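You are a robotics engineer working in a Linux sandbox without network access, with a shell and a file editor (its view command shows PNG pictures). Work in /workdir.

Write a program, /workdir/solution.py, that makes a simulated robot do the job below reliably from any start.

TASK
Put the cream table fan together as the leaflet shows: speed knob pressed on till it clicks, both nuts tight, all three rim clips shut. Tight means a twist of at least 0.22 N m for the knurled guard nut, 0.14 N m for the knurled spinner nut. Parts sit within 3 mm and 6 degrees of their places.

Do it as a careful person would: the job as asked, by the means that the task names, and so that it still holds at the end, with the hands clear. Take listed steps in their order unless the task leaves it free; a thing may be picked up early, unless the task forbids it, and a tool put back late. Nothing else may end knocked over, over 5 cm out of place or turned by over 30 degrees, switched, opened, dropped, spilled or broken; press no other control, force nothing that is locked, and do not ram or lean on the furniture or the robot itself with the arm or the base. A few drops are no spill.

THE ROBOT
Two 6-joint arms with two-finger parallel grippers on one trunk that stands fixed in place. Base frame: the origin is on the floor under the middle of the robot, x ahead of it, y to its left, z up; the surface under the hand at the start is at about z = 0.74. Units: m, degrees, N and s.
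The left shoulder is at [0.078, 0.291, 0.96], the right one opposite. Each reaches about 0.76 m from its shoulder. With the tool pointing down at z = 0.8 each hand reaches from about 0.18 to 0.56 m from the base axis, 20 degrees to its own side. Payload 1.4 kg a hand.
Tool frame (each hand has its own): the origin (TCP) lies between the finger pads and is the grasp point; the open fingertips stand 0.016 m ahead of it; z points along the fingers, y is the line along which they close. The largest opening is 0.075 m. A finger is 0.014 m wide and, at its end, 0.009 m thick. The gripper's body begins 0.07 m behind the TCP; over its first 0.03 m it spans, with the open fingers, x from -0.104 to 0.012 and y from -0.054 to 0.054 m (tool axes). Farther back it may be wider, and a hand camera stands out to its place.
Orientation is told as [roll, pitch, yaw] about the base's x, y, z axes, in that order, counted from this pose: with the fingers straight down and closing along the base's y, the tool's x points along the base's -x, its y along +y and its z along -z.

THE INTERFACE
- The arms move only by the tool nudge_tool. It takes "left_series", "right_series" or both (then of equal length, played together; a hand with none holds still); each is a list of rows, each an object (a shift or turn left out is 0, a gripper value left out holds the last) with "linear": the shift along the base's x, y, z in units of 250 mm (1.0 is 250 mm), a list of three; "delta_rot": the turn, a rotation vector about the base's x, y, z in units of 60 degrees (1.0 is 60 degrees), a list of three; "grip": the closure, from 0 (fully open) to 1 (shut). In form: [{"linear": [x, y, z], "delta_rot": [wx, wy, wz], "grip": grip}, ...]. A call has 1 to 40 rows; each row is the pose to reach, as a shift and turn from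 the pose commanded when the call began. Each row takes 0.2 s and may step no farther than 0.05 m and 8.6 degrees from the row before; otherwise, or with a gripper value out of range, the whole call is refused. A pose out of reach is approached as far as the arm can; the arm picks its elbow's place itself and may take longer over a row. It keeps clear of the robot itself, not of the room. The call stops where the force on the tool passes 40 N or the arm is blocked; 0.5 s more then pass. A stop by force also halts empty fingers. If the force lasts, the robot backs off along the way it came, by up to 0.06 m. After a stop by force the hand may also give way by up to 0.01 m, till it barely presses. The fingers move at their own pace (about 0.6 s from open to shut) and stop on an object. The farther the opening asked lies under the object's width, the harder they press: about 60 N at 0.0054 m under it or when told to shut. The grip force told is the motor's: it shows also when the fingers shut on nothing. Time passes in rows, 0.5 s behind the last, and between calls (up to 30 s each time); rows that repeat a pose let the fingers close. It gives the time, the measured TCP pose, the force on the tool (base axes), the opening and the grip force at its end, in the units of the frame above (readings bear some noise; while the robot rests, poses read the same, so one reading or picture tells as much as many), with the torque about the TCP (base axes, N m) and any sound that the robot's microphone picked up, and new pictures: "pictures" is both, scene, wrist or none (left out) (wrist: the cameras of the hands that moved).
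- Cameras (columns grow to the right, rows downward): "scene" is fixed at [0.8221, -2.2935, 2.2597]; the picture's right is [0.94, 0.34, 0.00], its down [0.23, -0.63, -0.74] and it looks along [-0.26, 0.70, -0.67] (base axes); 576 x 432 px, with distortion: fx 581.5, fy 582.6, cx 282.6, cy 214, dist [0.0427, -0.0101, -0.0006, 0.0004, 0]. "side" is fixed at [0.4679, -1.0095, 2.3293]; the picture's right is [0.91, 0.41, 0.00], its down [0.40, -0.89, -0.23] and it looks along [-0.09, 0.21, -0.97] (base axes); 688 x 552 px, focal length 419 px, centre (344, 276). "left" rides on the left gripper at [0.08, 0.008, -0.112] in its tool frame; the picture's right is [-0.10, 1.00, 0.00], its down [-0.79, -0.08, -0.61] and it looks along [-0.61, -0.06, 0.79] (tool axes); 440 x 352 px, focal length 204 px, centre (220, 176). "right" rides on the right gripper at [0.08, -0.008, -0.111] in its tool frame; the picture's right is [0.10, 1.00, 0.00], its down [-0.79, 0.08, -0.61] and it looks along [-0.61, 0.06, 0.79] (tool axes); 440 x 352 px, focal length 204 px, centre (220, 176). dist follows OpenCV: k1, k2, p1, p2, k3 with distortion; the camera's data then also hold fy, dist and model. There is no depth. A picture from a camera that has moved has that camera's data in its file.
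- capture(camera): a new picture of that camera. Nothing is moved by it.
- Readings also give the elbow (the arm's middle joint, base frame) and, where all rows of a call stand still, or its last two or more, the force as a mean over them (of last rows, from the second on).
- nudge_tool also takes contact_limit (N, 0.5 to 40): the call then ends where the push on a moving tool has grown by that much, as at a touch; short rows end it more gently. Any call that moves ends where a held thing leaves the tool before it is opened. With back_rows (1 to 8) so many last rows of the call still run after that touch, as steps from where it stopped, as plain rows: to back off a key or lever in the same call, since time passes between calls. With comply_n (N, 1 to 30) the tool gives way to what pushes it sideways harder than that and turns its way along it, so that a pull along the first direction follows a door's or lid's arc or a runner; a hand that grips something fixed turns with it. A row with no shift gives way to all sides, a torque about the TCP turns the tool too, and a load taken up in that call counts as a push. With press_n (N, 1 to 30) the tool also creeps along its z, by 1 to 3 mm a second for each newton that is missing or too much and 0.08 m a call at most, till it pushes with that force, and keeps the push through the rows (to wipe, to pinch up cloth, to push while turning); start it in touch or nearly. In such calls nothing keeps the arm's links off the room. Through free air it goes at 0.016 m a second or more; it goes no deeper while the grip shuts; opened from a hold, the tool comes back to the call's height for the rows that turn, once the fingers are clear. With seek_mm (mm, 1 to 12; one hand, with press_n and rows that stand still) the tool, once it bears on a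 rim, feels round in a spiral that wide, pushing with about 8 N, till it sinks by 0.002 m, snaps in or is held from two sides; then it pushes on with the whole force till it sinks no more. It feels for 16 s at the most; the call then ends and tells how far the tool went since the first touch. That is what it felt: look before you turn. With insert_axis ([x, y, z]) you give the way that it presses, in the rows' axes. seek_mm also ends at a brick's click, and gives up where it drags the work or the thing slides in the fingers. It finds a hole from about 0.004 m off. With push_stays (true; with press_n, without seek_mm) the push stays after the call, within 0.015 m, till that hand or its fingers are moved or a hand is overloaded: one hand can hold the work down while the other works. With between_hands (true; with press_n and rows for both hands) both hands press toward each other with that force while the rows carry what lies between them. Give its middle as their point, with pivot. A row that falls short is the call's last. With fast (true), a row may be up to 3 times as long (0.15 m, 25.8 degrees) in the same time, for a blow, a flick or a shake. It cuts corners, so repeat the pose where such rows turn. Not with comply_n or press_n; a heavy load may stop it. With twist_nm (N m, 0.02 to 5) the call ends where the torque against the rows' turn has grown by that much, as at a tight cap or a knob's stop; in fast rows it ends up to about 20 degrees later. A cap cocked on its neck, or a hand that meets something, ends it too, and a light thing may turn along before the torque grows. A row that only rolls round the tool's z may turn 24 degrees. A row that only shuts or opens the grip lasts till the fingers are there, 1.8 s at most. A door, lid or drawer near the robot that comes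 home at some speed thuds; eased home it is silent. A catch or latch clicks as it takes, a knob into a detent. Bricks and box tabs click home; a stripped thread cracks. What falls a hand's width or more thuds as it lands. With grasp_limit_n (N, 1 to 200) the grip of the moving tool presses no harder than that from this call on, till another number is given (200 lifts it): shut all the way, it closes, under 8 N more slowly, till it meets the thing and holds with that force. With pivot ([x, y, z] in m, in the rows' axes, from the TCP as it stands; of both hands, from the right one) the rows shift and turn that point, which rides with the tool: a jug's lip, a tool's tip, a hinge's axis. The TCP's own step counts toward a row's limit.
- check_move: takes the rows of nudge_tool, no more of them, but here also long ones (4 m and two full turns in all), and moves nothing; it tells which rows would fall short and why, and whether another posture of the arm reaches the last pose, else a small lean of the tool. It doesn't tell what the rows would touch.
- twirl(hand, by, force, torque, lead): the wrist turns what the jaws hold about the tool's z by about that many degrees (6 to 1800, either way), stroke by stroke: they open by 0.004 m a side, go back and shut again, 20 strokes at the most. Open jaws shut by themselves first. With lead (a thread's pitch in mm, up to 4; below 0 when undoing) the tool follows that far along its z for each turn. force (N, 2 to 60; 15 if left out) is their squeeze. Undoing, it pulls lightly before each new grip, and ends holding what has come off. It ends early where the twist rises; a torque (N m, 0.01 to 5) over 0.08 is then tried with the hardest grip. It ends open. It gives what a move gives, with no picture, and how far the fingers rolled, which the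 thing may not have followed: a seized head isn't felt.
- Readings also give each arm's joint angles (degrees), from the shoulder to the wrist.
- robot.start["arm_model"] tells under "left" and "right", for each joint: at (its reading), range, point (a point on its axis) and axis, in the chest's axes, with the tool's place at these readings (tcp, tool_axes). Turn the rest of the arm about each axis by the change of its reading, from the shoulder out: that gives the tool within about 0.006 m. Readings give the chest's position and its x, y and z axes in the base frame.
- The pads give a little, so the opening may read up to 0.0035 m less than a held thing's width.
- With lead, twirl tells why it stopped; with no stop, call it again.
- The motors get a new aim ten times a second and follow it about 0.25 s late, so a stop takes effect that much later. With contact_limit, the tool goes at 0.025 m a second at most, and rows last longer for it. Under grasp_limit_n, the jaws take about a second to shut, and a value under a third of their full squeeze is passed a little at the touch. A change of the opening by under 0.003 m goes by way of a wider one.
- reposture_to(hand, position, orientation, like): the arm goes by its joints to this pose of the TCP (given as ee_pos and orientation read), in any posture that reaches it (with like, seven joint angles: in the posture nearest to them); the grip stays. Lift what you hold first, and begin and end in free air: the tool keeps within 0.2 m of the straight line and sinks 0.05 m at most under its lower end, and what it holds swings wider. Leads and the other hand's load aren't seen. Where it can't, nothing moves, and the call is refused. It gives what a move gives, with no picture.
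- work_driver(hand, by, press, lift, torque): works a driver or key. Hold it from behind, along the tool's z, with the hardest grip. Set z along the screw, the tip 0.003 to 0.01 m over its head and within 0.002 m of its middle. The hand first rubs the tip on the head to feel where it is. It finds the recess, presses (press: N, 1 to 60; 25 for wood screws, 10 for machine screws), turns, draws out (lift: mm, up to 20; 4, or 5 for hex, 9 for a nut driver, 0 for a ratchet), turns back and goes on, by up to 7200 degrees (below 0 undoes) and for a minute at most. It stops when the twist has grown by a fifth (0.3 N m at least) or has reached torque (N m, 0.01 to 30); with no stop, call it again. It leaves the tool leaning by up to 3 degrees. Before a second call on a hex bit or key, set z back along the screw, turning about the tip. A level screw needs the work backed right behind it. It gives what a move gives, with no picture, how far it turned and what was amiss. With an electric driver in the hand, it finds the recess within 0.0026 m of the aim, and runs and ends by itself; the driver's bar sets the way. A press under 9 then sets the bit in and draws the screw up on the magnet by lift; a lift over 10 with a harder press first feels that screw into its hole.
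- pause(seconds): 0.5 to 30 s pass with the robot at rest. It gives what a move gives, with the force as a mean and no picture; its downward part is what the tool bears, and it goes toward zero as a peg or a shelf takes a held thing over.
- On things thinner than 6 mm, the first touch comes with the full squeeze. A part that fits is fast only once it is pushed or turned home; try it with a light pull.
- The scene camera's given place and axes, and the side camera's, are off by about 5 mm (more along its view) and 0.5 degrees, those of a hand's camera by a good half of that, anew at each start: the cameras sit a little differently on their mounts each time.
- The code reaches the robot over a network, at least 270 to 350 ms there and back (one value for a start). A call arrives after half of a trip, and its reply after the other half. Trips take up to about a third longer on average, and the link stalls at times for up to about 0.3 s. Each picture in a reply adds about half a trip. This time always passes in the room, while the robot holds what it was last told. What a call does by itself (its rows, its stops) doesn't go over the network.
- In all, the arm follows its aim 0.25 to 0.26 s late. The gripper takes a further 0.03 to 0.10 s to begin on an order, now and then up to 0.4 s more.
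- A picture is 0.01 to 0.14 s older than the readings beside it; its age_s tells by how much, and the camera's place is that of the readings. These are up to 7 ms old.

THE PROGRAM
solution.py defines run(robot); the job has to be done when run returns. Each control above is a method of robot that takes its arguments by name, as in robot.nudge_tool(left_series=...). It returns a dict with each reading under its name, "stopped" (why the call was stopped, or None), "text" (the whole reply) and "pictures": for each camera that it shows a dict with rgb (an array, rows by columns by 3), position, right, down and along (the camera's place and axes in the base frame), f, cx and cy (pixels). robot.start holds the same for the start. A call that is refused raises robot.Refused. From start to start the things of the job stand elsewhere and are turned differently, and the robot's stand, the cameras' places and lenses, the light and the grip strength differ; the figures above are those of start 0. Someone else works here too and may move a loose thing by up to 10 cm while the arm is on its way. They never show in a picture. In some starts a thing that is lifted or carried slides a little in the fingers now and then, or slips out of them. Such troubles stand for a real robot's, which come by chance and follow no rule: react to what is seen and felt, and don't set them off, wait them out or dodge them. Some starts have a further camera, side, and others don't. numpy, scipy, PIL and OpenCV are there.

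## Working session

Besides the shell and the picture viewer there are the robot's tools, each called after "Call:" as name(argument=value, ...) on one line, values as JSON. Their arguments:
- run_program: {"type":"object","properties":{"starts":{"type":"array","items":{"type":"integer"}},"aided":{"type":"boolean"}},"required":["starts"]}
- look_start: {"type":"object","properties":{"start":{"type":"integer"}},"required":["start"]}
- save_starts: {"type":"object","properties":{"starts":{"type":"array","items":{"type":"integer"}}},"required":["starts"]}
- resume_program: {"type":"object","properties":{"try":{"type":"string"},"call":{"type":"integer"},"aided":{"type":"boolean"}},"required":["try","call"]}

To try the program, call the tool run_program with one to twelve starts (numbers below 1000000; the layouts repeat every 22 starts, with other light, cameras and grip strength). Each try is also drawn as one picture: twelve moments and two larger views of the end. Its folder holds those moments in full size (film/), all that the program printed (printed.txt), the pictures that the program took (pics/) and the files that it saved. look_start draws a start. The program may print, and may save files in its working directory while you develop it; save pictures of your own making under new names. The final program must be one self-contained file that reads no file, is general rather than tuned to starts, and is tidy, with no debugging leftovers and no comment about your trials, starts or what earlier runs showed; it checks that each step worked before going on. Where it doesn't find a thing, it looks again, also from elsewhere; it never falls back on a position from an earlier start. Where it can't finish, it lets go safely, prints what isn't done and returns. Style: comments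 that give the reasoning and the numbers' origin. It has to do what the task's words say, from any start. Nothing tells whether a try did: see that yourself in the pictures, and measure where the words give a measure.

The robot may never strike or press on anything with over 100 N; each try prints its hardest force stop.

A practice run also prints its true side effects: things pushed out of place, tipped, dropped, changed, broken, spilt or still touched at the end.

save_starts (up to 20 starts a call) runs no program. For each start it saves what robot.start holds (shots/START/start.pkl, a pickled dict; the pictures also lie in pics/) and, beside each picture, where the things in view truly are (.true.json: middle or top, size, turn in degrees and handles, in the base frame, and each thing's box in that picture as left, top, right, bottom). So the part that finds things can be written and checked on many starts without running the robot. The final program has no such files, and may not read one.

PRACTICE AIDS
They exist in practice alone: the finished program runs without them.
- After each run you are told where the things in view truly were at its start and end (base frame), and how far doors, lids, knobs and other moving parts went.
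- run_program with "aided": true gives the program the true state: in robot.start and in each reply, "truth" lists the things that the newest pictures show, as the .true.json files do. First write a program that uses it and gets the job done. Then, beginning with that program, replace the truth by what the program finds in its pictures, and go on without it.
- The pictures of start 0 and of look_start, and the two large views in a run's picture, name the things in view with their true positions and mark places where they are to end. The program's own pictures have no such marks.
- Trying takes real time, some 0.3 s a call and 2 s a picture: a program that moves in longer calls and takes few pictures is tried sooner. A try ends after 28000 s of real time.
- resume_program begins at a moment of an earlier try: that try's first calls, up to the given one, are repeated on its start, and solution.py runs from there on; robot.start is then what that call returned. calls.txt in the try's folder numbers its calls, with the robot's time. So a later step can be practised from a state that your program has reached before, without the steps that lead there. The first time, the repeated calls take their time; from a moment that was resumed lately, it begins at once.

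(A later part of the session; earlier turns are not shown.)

```bash
cd /workdir && cat src/f_plan.py src/g_find.py
```

```text
# ---------------------------------------------------------------- finding free ways

CHEST = box([0.0, 0.0, 0.86], [0.16, 0.45, 0.05])   # the plate that the shoulders stand on
GAP = 0.015                                         # least room on free ways: the soft arm cuts corners by a centimetre
NEIGHBOURS = unit(np.delete(np.transpose(grid(*[(-1.0, 0.0, 1.0)] * 3)), 13, 0))


class Cell(Body):
    """The robot among the things on the bench."""

    def __init__(self, robot):
        self.fan, self.knob, self.rear, self.nut = make_fan(), make_knob(), make_rear_guard(), make_guard_nut()
        self.propeller, self.spinner, self.front = make_propeller(), make_spinner(), make_front_guard()
        # The large ones first: where they stand, the small ones need not be sought.
        self.things = [self.fan, self.front, self.propeller, self.rear, self.nut, self.knob, self.spinner]
        super().__init__(robot)
        self.clutter = None     # tree of points on whatever else stands about
        self.mounts = {}        # camera's place on each hand, as it is read
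        self.random = np.random.default_rng(0)
        for arm in self.arms:
            view = View(arm, robot.start["pictures"][arm.name], self.other(arm))
            self.mounts[arm.name] = relative(view.read_tool, view.read)

    def take(self, reply):
        super().take(reply)
        for thing in self.things:
            if thing.holder:
                thing.pose = compose(thing.holder.pose(), thing.in_hand)
        return reply

    def held(self, arm):
        return next((thing for thing in self.things if thing.holder is arm), None)

    def load(self, arm):
        """Points of what a hand holds, in its tool's frame."""
        thing = self.held(arm)
        return np.zeros((0, 3)) if thing is None else thing.in_hand[0] + thing.outline @ thing.in_hand[1].T

    def other_arm(self, arm):
        """Distance function of the other arm, with a centimetre to spare for the roughness of its balls."""
        other = self.other(arm)
        centres, radii = arm_balls(other, other.joints(), other.width)
        few = np.r_[:FINGER_COUNT:7, FINGER_COUNT:len(radii)]
        centres, radii = centres[few], np.maximum(radii[few], 0.008) + 0.01
        return lambda points: (cdist(points.reshape(-1, 3), centres) - radii).min(1).reshape(points.shape[:-1])

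    def obstacles(self, arm, but=()):
        """Distance functions of the bench, the trunk, the other arm and the things."""
        # A thing whose place is not known may stand anywhere on the bench.
        top = TABLE + max([0.0] + [thing.height for thing in self.things if thing.pose is None])
        found = [lambda points: points[..., 2] - top, CHEST, self.other_arm(arm)]
        found += [t.distance for t in self.things if t.pose is not None and t.holder is not arm and t not in but]
        if self.clutter is not None:
            found.append(lambda points: np.minimum(self.clutter.query(points, distance_upper_bound=0.1)[0], 0.1) - 0.012)
        return found

    def room(self, arm, q, margin):
        """Least distance between all else and the arm with its load, at true joint angles q; -1 out of reach."""
        fine = arm.margin(q) > margin
        gap = np.full(fine.shape, -1.0)
        if fine.any():
            centres, radii = arm_balls(arm, q[fine], arm.width)
            p, R = arm.forward(q[fine])[:2]
            load = self.load(arm)
            gap[fine] = clearance(self.obstacles(arm), np.concatenate([centres, p[:, None] + load @ inverse(R)], 1),
                                  np.r_[radii, np.zeros(len(load))])
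            if len(load):       # what is carried tilts by 35 degrees at most
                gap[fine] -= (R @ self.held(arm).in_hand[1])[:, 2, 2] < 0.82
        return gap

    def escape(self, arm, q, room, gap):
        """The shortest straight move of the tool that gains room up to a gap, and loses none on the way."""
        here = room(q[None])[0]
        if here >= gap:
            return q[None]
        p, R = arm.forward(q)[:2]
        ways, lengths = np.r_[[-R[:, 2], unit(UP - R[:, 2])], NEIGHBOURS], np.arange(0.008, 0.081, 0.008)
        paths = arm.solve(p + ways[:, None] * lengths[:, None], R)
        rooms = room(paths)
        marks = np.minimum(rooms, gap) - 0.05 * lengths + 0.001 * ways[:, 2:]
        marks[np.minimum.accumulate(rooms, 1) < here - 0.0005] = -1
        way, end = np.unravel_index(marks.argmax(), marks.shape)
        return np.r_[q[None], paths[way, :end + 1]] if marks[way, end] > here else q[None]

    def waypoints(self, arm, start, goal, count):
        """Random joint angles round the straight way: half of them anywhere, half with the tool above that way."""
        q = start + self.random.uniform(0, 1, (count, 1)) * (goal - start)
        noise = self.random.uniform(0.2, 1, (count, 1)) * self.random.normal(size=(count, 6))
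        p, R = arm.forward(q)[:2]
        above = arm.solve(p + 0.09 * noise[:, :3] + self.random.uniform(0, 0.2, (count, 1)) * UP, turn(0.3 * noise[:, 3:]) @ R)
        return np.where(np.isfinite(above) & (np.arange(count) % 2 == 0)[:, None], above, q + 0.6 * noise)

    def connect(self, arm, start, goal, room, gap, rounds):
        """A path that keeps a gap, found by growing trees from both ends till they see each other; or None."""
        def leg(a, b):
            return np.linspace(a, b, 3 + int(np.abs(b - a).max() / 0.025))

        def free(a, b):
            return all((room(leg(a, b)[part]) > gap).all() for part in (slice(2, None, 5), slice(None)))

        def pruned(chain):
            """The chain without the waypoints that are not needed."""
            kept = [0]
            while kept[-1] < len(chain) - 1:
                kept.append(next((k for k in range(len(chain) - 1, kept[-1] + 1, -1) if free(chain[kept[-1]], chain[k])), kept[-1] + 1))
            return [chain[k] for k in kept]

        def apart(chains, q):
            weights = [1, 1, 1, 0.5, 0.4, 0.3]      # the joints near the shoulder move the hand most
            return cdist(np.array([chain[-1] for chain in chains]) * weights, q * weights)

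        if free(start, goal):
            return leg(start, goal)
        trees = [[start]], [[goal]]                 # each branch is the chain of joint angles from its root
        for k in range(rounds):
            tree, facing = trees[k % 2], trees[1 - k % 2]
            targets = self.waypoints(arm, start, goal, 20)
            roots = [tree[i] for i in apart(tree, targets).argmin(0)]
            ends = np.array([root[-1] for root in roots])
            steps = (targets - ends) / np.abs(targets - ends).max(1, keepdims=True)
            shoots = ends[:, None] + steps[:, None] * np.arange(0.025, 0.4, 0.025)[:, None]
            lengths = np.cumprod(room(shoots) > gap + 0.001, 1).sum(1)
            fresh = [root + [shoot[n - 2]] for root, shoot, n in zip(roots, shoots, lengths) if n > 1]
            tree += fresh
            if not fresh:
                continue
            distances = apart(facing, np.array([chain[-1] for chain in fresh]))
            for j in np.argsort(distances.min(0))[:5]:
                partner = facing[distances[:, j].argmin()]
                if free(fresh[j][-1], partner[-1]):
                    chain = pruned(fresh[j] + partner[::-1])[::1 - 2 * (k % 2)]
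                    return np.concatenate([leg(a, b) for a, b in zip(chain, chain[1:])])
        return None

    def route(self, arm, goal):
        """Joint angles out into the free, through it (with a wide berth where there is room) and in to a goal; or None."""
        start = arm.joints()
        room = lambda q: self.room(arm, q, min(3.0, arm.margin(start) - 0.5))
        if room(goal[None])[0] < 0:
            return None
        for gap, rounds in ((0.035, 10), (GAP, 120)):
            first, last = self.escape(arm, start, room, gap), self.escape(arm, goal, room, gap)[::-1]
            least = min(gap, *room(np.array([first[-1], last[0]])))
            if least > gap - GAP:
                middle = self.connect(arm, first[-1], last[0], room, least - 0.002, rounds)
                if middle is not None:
                    return [first, middle, last]
        return None

    def go(self, arm, pose):
        """Go to a pose on a free path, if there is one; returns whether there was."""
        pieces = self.route(arm, arm.solve(*pose))
        for piece, step in zip(pieces or [], (0.02, 0.035, 0.02)):
            stopped = len(piece) > 1 and self.follow(arm, piece[1:], step=step)["stopped"]
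            if stopped:
                raise Trouble(f"the {arm.name} hand was {stopped}")
        return pieces is not None

    def travel(self, arm, pose):
        if not self.go(arm, pose):
            raise Trouble(f"the {arm.name} hand finds no free way to {np.round(pose[0], 3)}")

    def send(self, arm, pose, width):
        """Send an empty hand to work at a pose, with its fingers so far open and the other hand out of the way."""
        self.park(self.other(arm))
        if abs(arm.width - width) > 0.002:
            self.grip(arm, width, 30)
        self.travel(arm, pose)

    def park(self, arm):
        """Take a hand out of the way: high, beside its shoulder."""
        rest = np.array([0.26, 0.38 * arm.side, 1.03]), tool(15 * arm.side, 8)
        if norm(arm.pose()[0] - rest[0]) > 0.03:
            self.travel(arm, rest)

    def facing(self, arm, point):
        return float(bearing(point - arm.shoulder))

    def camera(self, arm, p, R):
        """Where the camera is when the tool is at p, R."""
        eye, axes = self.mounts[arm.name]
        return p + apply(R, eye + arm.errors[6:9]), R @ axes

    def watch(self, arm, target, liking, distances=(0.16, 0.2, 0.25, 0.31), through=()):
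        """Bring a hand to where its camera has a point in plain sight; returns whether there was such a place.

        liking: gives marks to the directions in which the camera would look.
        through: things that do not count as blocking the sight."""
        azimuth, lean, distance, roll = grid(self.facing(arm, target) + np.arange(-75, 76, 12.5),
                                             np.arange(-10, 71, 8.0), distances, [-25.0, 0.0, 25.0])
        R = tool(azimuth, lean, roll)
        eye, axes = self.camera(arm, np.zeros(3), R)
        sight = axes @ unit([0, -0.38, 1])      # the part of the picture that the gripper leaves free
        p = target - distance[:, None] * sight - eye
        q = arm.solve(p, R)
        good = self.room(arm, q, 8.0) > GAP + 0.005
        # The other arm goes on working, and needs room for that.
        good[good] = clearance([self.other_arm(arm)], *arm_balls(arm, q[good], arm.width)) > 0.04
        ray = target - sight[good, None] * (distance[good, None] * np.linspace(0.2, 0.85, 12))[..., None]
        good[good] = clearance(self.obstacles(arm, through)[2:], ray, 0.0) > 0.003
        marks = liking(sight) - 4 * distance - 0.002 * np.abs(roll) - 0.05 * norm(np.nan_to_num(q) - arm.joints())
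        return any(self.go(arm, (p[k], R[k])) for k in [k for k in np.argsort(-marks) if good[k]][:3])


# ---------------------------------------------------------------- keeping track of the things

# The right hand's poses for a look round (the left one's are mirrored): bearing and distance from the
# shoulder, height, and the tool's azimuth from that bearing, its lean and its roll. They clear the
# finished fan, and swing every joint widely, which is what tells the joints' errors apart.
SURVEY = [(25, 0.24, 1.01, 0, 3, 0), (40, 0.27, 1.02, 0, 6, 70), (12, 0.27, 1.02, 0, 6, -70), (8, 0.35, 1.02, 0, 15, 0),
          (8, 0.42, 1.03, 10, 28, 55), (28, 0.46, 1.03, -10, 30, -50), (35, 0.39, 1.03, 0, 20, 0),
          (38, 0.36, 1.03, 40, 25, 0), (25, 0.37, 1.03, -45, 25, 0), (25, 0.27, 1.03, 0, 35, 0),
          (22, 0.48, 1.04, 0, 40, 0), (18, 0.33, 1.03, 30, 22, -80), (25, 0.31, 1.03, -30, 22, 80)]
SURE = 0.52     # support of a fit: a shape on its thing gets 0.6 and more, on something else up to 0.45
NEAR, FAR = (4, 3, 2, 1.5), (10, 8, 6, 4, 3, 2, 1.5)    # reaches of a fit


def steep(sight):
    return -2 * sight[:, 2]


class Finder(Cell):
    """Finds the things, and finds them again."""

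    def __init__(self, robot):
        super().__init__(robot)
        self.area = None    # outline of a part of the bench that is sure to be free for the parts
        rear = self.rear.shape
        self.head = Shape(marks=[m + FACE * UP for m in rear.marks] + [lathe((0.0036, 0.172), (0.0036, SHAFT_TOP))],
                          rings=[(ring + FACE * UP, kind) for ring, kind in rear.rings])

    def covers(self, *but):
        return [solid for t in self.things if t.pose is not None and t not in but for solid in t.covers()]

    def survey(self, swerve=0.0):
        """Pictures of the bench from both hands; the swerve (degrees) varies their places."""
        views = []
        for arm in self.arms:
            self.park(self.other(arm))
            for way, distance, height, azimuth, lean, roll in SURVEY:
                way = -arm.side * (way + swerve)
                p = np.r_[(arm.shoulder + distance * heading(way))[:2], height]
                if self.go(arm, (p, tool(way - arm.side * azimuth, lean, -arm.side * roll))):
                    views.append(self.look(arm))
        self.park(self.right)
        return views

    def take_stock(self):
        """Calibrate the arms and find the fan and its parts, looking round again while any is missing."""
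        views = []
        for swerve in (0.0, -10.0, 10.0):
            latest = self.survey(swerve)
            views = views[-len(latest):] + latest
            try:
                points = calibrate(self.arms, views, 1)
            except Trouble:
                continue
            # The floor's many spots tell what is level, and the things' feet how high the bench is.
            floor = fit_plane(points[points[:, 2] < 0.2], np.geomspace(0.1, 0.01, 8))
            shift, R = level(self.arms, views, floor, None)
            points = points @ R.T + shift
            for thing in self.things:
                thing.pose = None
            if all([self.locate(thing, latest, rise=0.006) for thing in self.things]):
                break
        missing = [thing.name for thing in self.things if thing.pose is None]
        if missing:
            raise Trouble("not found: " + ", ".join(missing))
        shift, R = level(self.arms, views, fit_plane(np.array([t.p for t in self.things]), [0.003, 0.002], 0.02), TABLE)
        points = points @ R.T + shift
        for thing in self.things:
            thing.pose = np.r_[(R @ thing.p + shift)[:2], TABLE], thing.pose[1]
            self.refit(thing, latest, [0.002, 0.002, 0, 0, 0, 2], NEAR[2:])
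        corners = np.concatenate([circle(thing.radius, 0, thing.p[:2])[:, :2] for thing in self.things])
        self.area = corners[hull_of(corners)]
        # Spots above the bench that belong to none of the things are clutter, unless they lie alone.
        keep = (points[:, 2] > TABLE + 0.008) & (points[:, 2] < 1.2) & (norm(points[:, :2]) < 1.2) & (points[:, 0] > 0.17)
        points = points[keep & (np.min([thing.distance(points) for thing in self.things], 0) > 0.02)]
        if len(points) > 3:
            self.clutter = cKDTree(points[cKDTree(points).query(points, 3)[0][:, 2] < 0.03])

    def place(self, thing, pose):
        """Note where a thing is, and so where all is that rides with it."""
        thing.pose, thing.strayed = pose, False
        if thing.holder:
            thing.in_hand = relative(thing.holder.pose(), pose)
        if thing.on_fan:
            thing.on_fan = relative(self.fan.pose, pose)
        for part in self.things:
            if thing is self.fan and part.on_fan:
                part.pose = compose(pose, part.on_fan)

    def match(self, thing, views, guess, doubt, reaches, axes=np.eye(3)):
        """Fit a thing's shape, without noting the result."""
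        doubt = np.array(doubt, float) * [1, 1, 1, 1, 1, bool(thing.period)]
        found = fit(thing.shape, views, guess, doubt, reaches, self.covers(thing), axes)
        if thing is self.front and found.support > SURE:
            turned = tabs_turn(views, found.pose, np.arange(-15, 15.1), self.blue_covers())
            found.pose = found.pose[0], found.pose[1] @ spin(turned or 0.0)
        return found

    def blue_covers(self):
        """What is blue near the front guard's clips, and must not be taken for them."""
        parts = [part for part in (self.propeller, self.knob) if part.pose is not None]
        return [part.at(lathe((part.radius, 0), (part.radius, part.height))) for part in parts]

    def refit(self, thing, views, doubt, reaches=NEAR):
        """Correct a thing's pose from pictures; returns whether they show it there."""
        found = self.match(thing, views, thing.pose, doubt, reaches)
        if found.support > SURE:
            self.place(thing, found.pose)
        return found.support > SURE

    def locate(self, thing, views, rise=0.001, near=None):
        """Seek a thing on the bench by its colour, and test the likeliest places by its outline.

        rise: doubt about the bench's height; near: a point from which it cannot be far."""
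        others = [t for t in self.things if t is not thing and t.pose is not None and not (t.strayed or t.on_fan)]

        def allowed(feet):
            free = np.min([np.ones(len(feet))] + [t.distance(feet + 0.008 * UP) for t in others], 0) > 0.6 * thing.radius
            return free if near is None else free & (norm((feet - near)[:, :2]) < 0.2)

        yaws = np.arange(0, thing.period, 10.0) if thing.period and not thing.turn_in else [0.0]
        for _, guess in thing.sign.search(views, yaws, allowed)[:8]:
            found = fit(thing.shape, views, guess, [0.006, 0.006, rise, 0, 0, 5 * (len(yaws) > 1)], (7, 5, 4, 3, 2, 1.5),
                        self.covers(thing))
            if found.support < SURE:
                continue
            turned = 0.0
            if thing.turn_in:
                turned = thing.turn_in(views, found.pose, np.arange(-8.0, thing.period + 8), self.covers(thing))
            if turned is not None:
                self.place(thing, (found.pose[0], found.pose[1] @ spin(turned)))
                return True
        return False

    def find_again(self, thing):
        """Look for a thing round its last place, and failing that all over the bench."""
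        last, views = thing.p, []
        for arm in self.arms:
            self.park(self.other(arm))
            for side in (1, -1):
                across = side * heading(self.facing(arm, last) + 90)
                if self.watch(arm, last, lambda sight: steep(sight) + sight @ across, (0.25, 0.31), [thing]):
                    views.append(self.look(arm))
        self.park(self.right)
        if not (views and self.locate(thing, views, near=last)) and not self.locate(thing, views + self.survey()):
            raise Trouble(f"the {thing.name} is not to be seen")

    def confirm(self, thing, views, doubt=0.004):
        """Make sure from close by that a loose thing is still where it was, and correct its pose."""
        if not self.refit(thing, views, [doubt, doubt, 0.001, 0, 0, 3], FAR[1:]):
            thing.strayed = True
            raise Trouble(f"the {thing.name} is not where it was")

    def track_fan(self, views):
        """Correct the fan's pose: pushes shift it by millimetres. The rear guard, once on, shows best where it is."""
        guess = np.r_[self.fan.p[:2], TABLE], self.fan.pose[1]
        shape = self.head if self.rear.on_fan else self.fan.shape
        for doubt, reaches in ((0.002, NEAR), (0.006, FAR)):
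            found = fit(shape, views, guess, [doubt, doubt, 0.001, 0, 0, 1], reaches, self.covers(self.fan, self.rear))
            if found.support > SURE:
                return self.place(self.fan, found.pose)
        self.fan.strayed = True
        raise Trouble("the fan is not where it was")

    def track_load(self, arm, views):
        """Correct the pose of what a hand holds. It can slide between the pads, and turn about their axis."""
        part = self.held(arm)
        axes = arm.pose()[1]
        doubt = [0.002, 0.0005, 0.002, 1, 2, 1] if part is not self.rear else [0.002, 0.002, 0.002, 2, 2, 2]
        if not part.period:     # turning about its own axis would change nothing that is seen
            across = axes[:, 1]
            axes, doubt = np.c_[np.cross(across, part.pose[1][:, 2]), across, part.pose[1][:, 2]], doubt[:5] + [0]
        found = self.match(part, views, part.pose, doubt, NEAR, axes)
        if found.support < SURE + 0.15:
            wide = self.match(part, views, part.pose, 3 * np.array(doubt), FAR, axes)
            found = max(found, wide, key=lambda f: f.support)
        if found.support < SURE:
            raise Trouble(f"the {part.name} has shifted in the fingers")
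        self.place(part, found.pose)
```

```bash
cd /workdir && cat src/h_carry.py
```

```text
# ---------------------------------------------------------------- grasping and carrying

TURNS = np.arange(0, 360, 10.0)     # ways round a part from which a hand may come
LEANS = np.arange(0, 56, 5.0)
TIPS = np.tile(FINGER_POINTS[:, 2], 2) > -0.02


def fingertip(lean):
    """The point of the fingertips' end that a leaning hand brings onto a part's axis: near the lower corner."""
    ahead = 0.004 * np.clip(np.asarray(lean, float) / 20, -1, 1)
    return np.stack([ahead, 0 * ahead, 0 * ahead + 0.016], -1)


def pinch(azimuth, lean, low):
    """Tool poses that hold an upright cylinder, with the fingertips' lowest corner `low` over its foot.

    The fingers close along a level line, so the lean does not matter to the part."""
    azimuth, lean = np.broadcast_arrays(np.asarray(azimuth, float), np.asarray(lean, float))
    R, tip = tool(azimuth, lean), fingertip(lean)
    height = low + (0.007 - np.abs(tip[..., 0])) * np.abs(np.sin(np.radians(lean)))
    return height[..., None] * UP - apply(R, tip), R


def rim_grasps():
    """Tool poses on the rear guard's rim. Its wall slopes by 33 degrees, and so must the pads."""
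    side, lean, way = np.meshgrid([90.0, -90.0], np.arange(-10, 31, 5.0), TURNS, indexing="ij")
    slope = about([0, 1, 0], 33.0)
    R = slope @ tool(side, lean)
    p = [0.0868, 0, 0.033] - 0.012 * slope[:, 2] - apply(R, fingertip(lean))
    return apply(spin(way), p).reshape(-1, len(TURNS), 3), (spin(way) @ R).reshape(-1, len(TURNS), 3, 3), np.abs(lean).reshape(-1, len(TURNS))


class Hold:
    """The ways to hold a part: rows of like grasps, each from all ways round, in the part's frame."""

    def __init__(self, width, force, low=None, allowed=None):
        self.width, self.force = width, force
        self.opening = min(OPEN, width + 0.024)
        if low is None:
            self.p, self.R, lean = rim_grasps()
        else:
            way, lean = np.meshgrid(TURNS, LEANS)
            self.p, self.R = pinch(way, lean, low)
        self.cost = 0.003 * lean        # the more upright the hand, the better
        self.shunned = {hand: np.zeros(lean.shape) for hand in HANDS}   # what the grasps lose by failures
        self.allowed = np.ones(len(TURNS), bool) if allowed is None else allowed

    def fills(self, opening):
        """Whether the fingers' opening is that of the part; the pads give by up to 3.5 mm."""
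        return -0.0042 < opening - self.width < 0.004

    def shun(self, plan):
        """Make a grasp that has failed, and those like it, less likely to be chosen again."""
        rows, ways = np.indices(self.cost.shape)
        apart = np.hypot((rows - plan.row) / 2, wrap(ways - plan.way, len(TURNS)) / 3)
        self.shunned[plan.arm.name] += 0.25 * np.exp(-apart ** 2 / 2)

    def pose(self, row, way):
        return self.p[row, way], self.R[row, way]


class Plan:
    """A carry: the arm, its grasp, the degrees by which the part's goal is turned, and a mark for its ease."""

    GOOD = 1.4      # with 13 degrees left to every joint's limit and 11 mm of room, at both ends

    def __init__(self, mark=0.0, arm=None, row=0, way=0, turned=0.0):
        self.mark, self.arm, self.row, self.way, self.turned = mark, arm, row, way, turned


def best_of(plans):
    return max([Plan()] + list(plans), key=lambda plan: plan.mark)


def ablest(ends):
    """The arm that has the most ease at a goal."""
    return max(ends, key=lambda arm: ends[arm].clip(0).sum())


def lowest_tip(R):
    """From the TCP to the lowest point of the shut fingertips, for any stack of tool axes."""
    tips = FINGER_POINTS[FINGER_POINTS[:, 2] > 0.01]
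    tips = np.r_[tips, tips * [1, -1, 1]] @ inverse(R)
    weight = np.exp(-(tips[..., 2:] - tips[..., 2:].min(-2, keepdims=True)) / 0.001)
    return (tips * weight).sum(-2) / weight.sum(-2)


HOVER = 0.04                                    # over a grasp: clear of all but the tallest part
BLADE_SPOT = np.array([0.056, 0.0, 0.011])      # the middle of a blade's upper face


class Carrier(Finder):
    """Finds grasps, picks parts up and sets them down."""

    def __init__(self, robot):
        super().__init__(robot)
        # A finger beside the propeller's hub stands in a gap between blades; the other one then
        # stands over the low half of a blade, which leaves the hub's upper 12 mm to hold.
        by_blades = np.isin((TURNS + 90) % 60, (40, 50))
        self.holds = {self.knob: Hold(0.0266, 50, 0.003), self.nut: Hold(0.0442, 40, 0.004),
                      self.spinner: Hold(0.0302, 40, 0.004), self.propeller: Hold(0.0396, 50, 0.014, by_blades),
                      self.front: Hold(0.0494, 50, 0.0455), self.rear: Hold(0.006, 60)}
        self.taken_from = None      # the pose from which the part in hand was picked up
        self.last_pick = None       # the hold and the plan of the last pick

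    def play(self, arm, p, R, width=None, **options):
        reply = super().play(arm, p, R, width, **options)
        part = self.held(arm)
        if part and ("left the tool" in (reply["stopped"] or "") or not self.holds[part].fills(arm.width)):
            part.holder, part.strayed = None, True
            part.pose = np.r_[part.p[:2], TABLE], spin(part.yaw)
            raise Trouble(f"the {part.name} has slipped out of the fingers")
        return reply

    def hand_for(self, part, pose):
        """The tool pose that has a held part at a pose."""
        R = pose[1] @ part.in_hand[1].T
        return pose[0] - apply(R, part.in_hand[0]), R

    # ------------------------------------------------------------ choosing

    def ease(self, arm, poses, lift, width, but):
        """How easily a hand comes down on poses from a height: 1 is ample, under 0 it does not work."""
        q, above = arm.solve(*poses), arm.solve(*raised(poses, lift))
        ease = (np.minimum(arm.margin(q), arm.margin(above)) - 5) / 20
        fine = ease > 0
        if fine.any():
            obstacles = self.obstacles(arm, but)
            del obstacles[2]        # the other arm will have made room
            centres, radii = arm_balls(arm, q[fine], width)
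            centres[:, :FINGER_COUNT][:, TIPS, 2] += 0.012      # the fingertips are meant to come near the ground
            room = np.minimum(clearance(obstacles, centres, radii), clearance(obstacles, *arm_balls(arm, above[fine], width)))
            ease[fine] = np.minimum(ease[fine], (room - 0.006) / 0.012)
        return np.minimum(ease, 1)

    def ease_at(self, arm, part, pose, lift=HOVER):
        """The ease of each of a part's grasps, were the part at a pose."""
        hold = self.holds[part]
        return self.ease(arm, compose(pose, (hold.p, hold.R)), lift, hold.opening, [part])

    def pairing(self, arm, part, at_start, at_end, period):
        """The best grasp for both ends of a carry. The goal may be turned by any multiple of the period."""
        hold = self.holds[part]
        shifts = np.arange(0, len(TURNS), int((period or 10) / 10))
        at_end = np.array([np.roll(at_end, -shift, 1) for shift in shifts])
        least = np.minimum(at_start, at_end)
        marks = 1 + least + 0.1 * (at_start + at_end) - hold.cost - hold.shunned[arm.name]
        marks = np.where((least > 0) & hold.allowed, np.maximum(marks, 0.01), 0)
        shift, row, way = np.unravel_index(marks.argmax(), marks.shape)
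        return Plan(marks.max(), arm, row, way, TURNS[shifts[shift]])

    def plan(self, part, pose, ends, period):
        """The best carry from a pose; ends has each arm's ease at the goal."""
        return best_of(self.pairing(arm, part, self.ease_at(arm, part, pose), at_end, period)
                       for arm, at_end in ends.items() if at_end.max() > 0)

    def space(self, part, spots):
        """How much room a part would have round it at places on the bench."""
        # A small part needs room for the fingers that will fetch it.
        others = [lambda points, t=t: t.distance(points) - 0.015 * (t.radius < 0.03) for t in self.things if t is not part]
        others += [lambda points: self.clutter.query(points)[0]] * bool(self.clutter)
        room = np.min([distance(spots + height * UP) for distance in others for height in (0.01, 0.03)], 0) - part.radius
        return np.where(inside(self.area, spots[:, :2], 0.01 - 0.6 * part.radius), room, -1.0)

    # ------------------------------------------------------------ doing

    def pick(self, part, plan):
        arm, hold = plan.arm, self.holds[part]
        grasp = lambda height: raised(compose(part.pose, hold.pose(plan.row, plan.way)), height)
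        self.last_pick = hold, plan
        self.send(arm, grasp(HOVER), hold.opening)
        self.confirm(part, [self.look(arm)])
        self.line(arm, *grasp(0.008), step=0.015)
        self.confirm(part, [self.look(arm)], 0.002)
        if self.settle(arm, *grasp(0), within=0.0012, tries=4) > 0.004:
            part.strayed = True
            raise Trouble(f"the fingers do not get round the {part.name}")
        self.grip(arm, 0, hold.force)
        if not hold.fills(arm.width):
            part.strayed = True
            raise Trouble(f"the fingers did not get hold of the {part.name}")
        self.taken_from, above = part.pose, grasp(HOVER)
        part.holder, part.on_fan, part.in_hand = arm, None, relative(arm.pose(), part.pose)
        if part is not self.rear:
            part.in_hand[0][1] = 0      # the fingers have centred it
        self.line(arm, *above, step=0.015)
        self.track_load(arm, [self.look(arm)])

    def let_go(self, arm, width):
        """Open the fingers with the arm gone slack, so that it does not spring."""
        part = self.held(arm)
        self.lean_on(arm)
        if part:
            part.holder = None
        self.grip(arm, width)

    def draw_back(self, arm):
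        """Draw the open fingers back along themselves, and a little up."""
        p, R = arm.pose()
        for back in (0.03 * R[:, 2] - 0.012 * UP, 0.03 * R[:, 2], -0.02 * UP):
            if arm.margin(arm.solve(p - back, R)) > 2:
                return self.line(arm, p - back, step=0.015)

    def set_down(self, arm, goal):
        part = self.held(arm)
        self.travel(arm, self.hand_for(part, raised(goal, HOVER)))
        self.line(arm, *self.hand_for(part, raised(goal, 0.005)), step=0.012)
        self.line(arm, *self.hand_for(part, raised(goal, -0.001)), lead=self.lag(arm), step=0.003)
        self.let_go(arm, self.holds[part].opening)
        self.place(part, (np.r_[part.p[:2], TABLE], spin(part.yaw)))
        self.draw_back(arm)

    def relay(self, part, worth, reach):
        """Put a part on a spot of the bench to which `worth` gives a better mark; returns whether there was one.

        reach: the arm that will most likely take it on from there."""
        spots = np.transpose(grid(np.arange(0.2, 0.8, 0.02), np.arange(-0.4, 0.4, 0.02), [TABLE]))
        space = self.space(part, spots)
        spots, space = spots[space > 0.012], space[space > 0.012]
        # A hand has the most freedom about half a metre from its shoulder.
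        order = np.abs(norm((spots - reach.shoulder)[:, :2]) - 0.5) - np.minimum(space, 0.06) + 0.1 * norm(spots - part.p)
        starts = {arm: self.ease_at(arm, part, part.pose) for arm in self.arms}
        best, goal, tried = Plan(worth(part.pose) + 0.2), None, 0
        for spot in spots[np.argsort(order)]:
            first = best_of(self.pairing(arm, part, at_start, self.ease_at(arm, part, (spot, part.pose[1])), None)
                            for arm, at_start in starts.items() if at_start.max() > 0)
            if first.mark:
                pose, tried = (spot, part.pose[1] @ spin(first.turned)), tried + 1
                second = worth(pose)
                first.mark = min(first.mark + 0.3, second) + 0.01 * second
                if first.mark > best.mark:
                    best, goal = first, pose
            if best.mark > Plan.GOOD + 0.3 or tried > (25 if goal else 80):
                break
        if goal:
            self.pick(part, best)
            self.set_down(best.arm, goal)
        return bool(goal)

    def touches(self, arm, point, R=None):
        """Tool axes with which a fingertip might bear on a blade at a point, and their ease; the upright are liked."""
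        if R is None:
            R = tool(*grid(self.facing(arm, point) + np.arange(-70, 71, 10.0), np.arange(20, 66, 5.0), np.arange(-90, 91, 45.0)))
        return R, self.ease(arm, (point - lowest_tip(R), R), 0.025, 0, [self.propeller]) * (0.8 - 0.2 * R[:, 2, 2])

    def plan_drag(self, worth):
        """How to pull the propeller, by a fingertip on a blade, to where `worth` gives it a better mark.

        Returns that mark, the arm, the tool's axes and the fingertip's first and last place; or None."""
        part, length = self.propeller, BLADE_SPOT[0]
        worth_at = lru_cache(None)(lambda x, y: worth(np.array([0.02 * x, 0.02 * y, TABLE])))
        pulls, holds = [], {}
        least = min(0.008, self.space(part, part.p[None])[0] - 0.002)
        for blade in (0.0, 120.0, 240.0):
            start = part.at(spin(blade) @ BLADE_SPOT)
            for arm in self.arms:
                R, ease = self.touches(arm, start)
                if ease.max() > 0:
                    holds[blade, arm] = R[ease > 0], ease[ease > 0]
            for askew, distance in zip(*grid(np.arange(-90, 91, 15.0), np.arange(0.03, 0.2, 0.02))):
                # The hub trails the fingertip as a trailer does.
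                way, gone = part.yaw + blade + askew, np.linspace(0, distance, 8)
                swing = np.degrees(2 * np.arctan(np.tan(np.radians(askew) / 2) * np.exp(-gone / length)))
                tips = start + gone[:, None] * heading(way)
                hubs = tips - length * heading(way - swing) - BLADE_SPOT[2] * UP
                if any((blade, arm) in holds for arm in self.arms) and self.space(part, hubs).min() > least:
                    mark = worth_at(*np.round(hubs[-1, :2] / 0.02).astype(int))
                    pulls.append((mark - distance - 0.002 * abs(askew), mark, blade, tips))
        best, best_total = None, 0.0
        for total, mark, blade, tips in sorted(pulls, key=lambda pull: -pull[0])[:60]:
            for arm in self.arms:
                if (blade, arm) in holds and total + 0.6 > best_total:
                    R, ease = holds[blade, arm]
                    ease = np.min([ease] + [self.touches(arm, tip, R)[1] for tip in tips[[3, 7]]], 0)
                    if ease.max() > 0 and total + 0.6 * ease.max() > best_total:
                        best_total = total + 0.6 * ease.max()
                        best = mark, arm, R[ease.argmax()], tips[0], tips[-1]
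        return best

    def drag(self, arm, R, start, end):
        """Pull the propeller over the bench, and find where it has got to."""
        part, tip = self.propeller, lowest_tip(R)
        self.send(arm, (start - tip + 0.025 * UP, R), 0.0)
        spot = relative(part.pose, (start, R))[0]
        self.confirm(part, [self.look(arm)])
        self.settle(arm, part.at(spot) - tip + 0.004 * UP, R, within=0.002, tries=3)
        lead = self.lag(arm, push=6.0)
        self.line(arm, part.at(spot) - tip, R, lead=lead, step=0.004)
        self.line(arm, end - tip, R, lead=lead, step=0.008)
        self.line(arm, arm.pose()[0] + 0.025 * UP, R, step=0.01)
        part.pose = np.r_[(end - BLADE_SPOT[0] * unit(end - start))[:2], TABLE], part.pose[1]
        part.strayed = True
        self.find_again(part)

    def any_turn(self, ends, spot):
        """The mark of carrying the propeller from a spot, however it comes to lie there."""
        part = self.propeller
        starts = {arm: self.ease_at(arm, part, (spot, np.eye(3))) for arm in ends if ends[arm].max() > 0}
        return min(best_of(self.pairing(arm, part, np.roll(at_start, turned, 1), ends[arm], None)
                           for arm, at_start in starts.items()).mark for turned in range(6))

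    def fetch(self, part, ends, period):
        """Pick a part up with a grasp that also works at its goal, first bringing it nearer if need be."""
        for _ in range(4):
            plan = self.plan(part, part.pose, ends, period)
            if plan.mark >= Plan.GOOD:
                break
            pull = self.plan_drag(lambda spot: self.any_turn(ends, spot)) if part is self.propeller else None
            if pull and pull[0] > plan.mark + 0.2:
                self.drag(*pull[1:])
            elif not self.relay(part, lambda pose: self.plan(part, pose, ends, period).mark, ablest(ends)):
                break
        plan = self.plan(part, part.pose, ends, period)
        if not plan.mark:
            raise Trouble(f"no hand can carry the {part.name} to the fan")
        self.pick(part, plan)
        return plan
```

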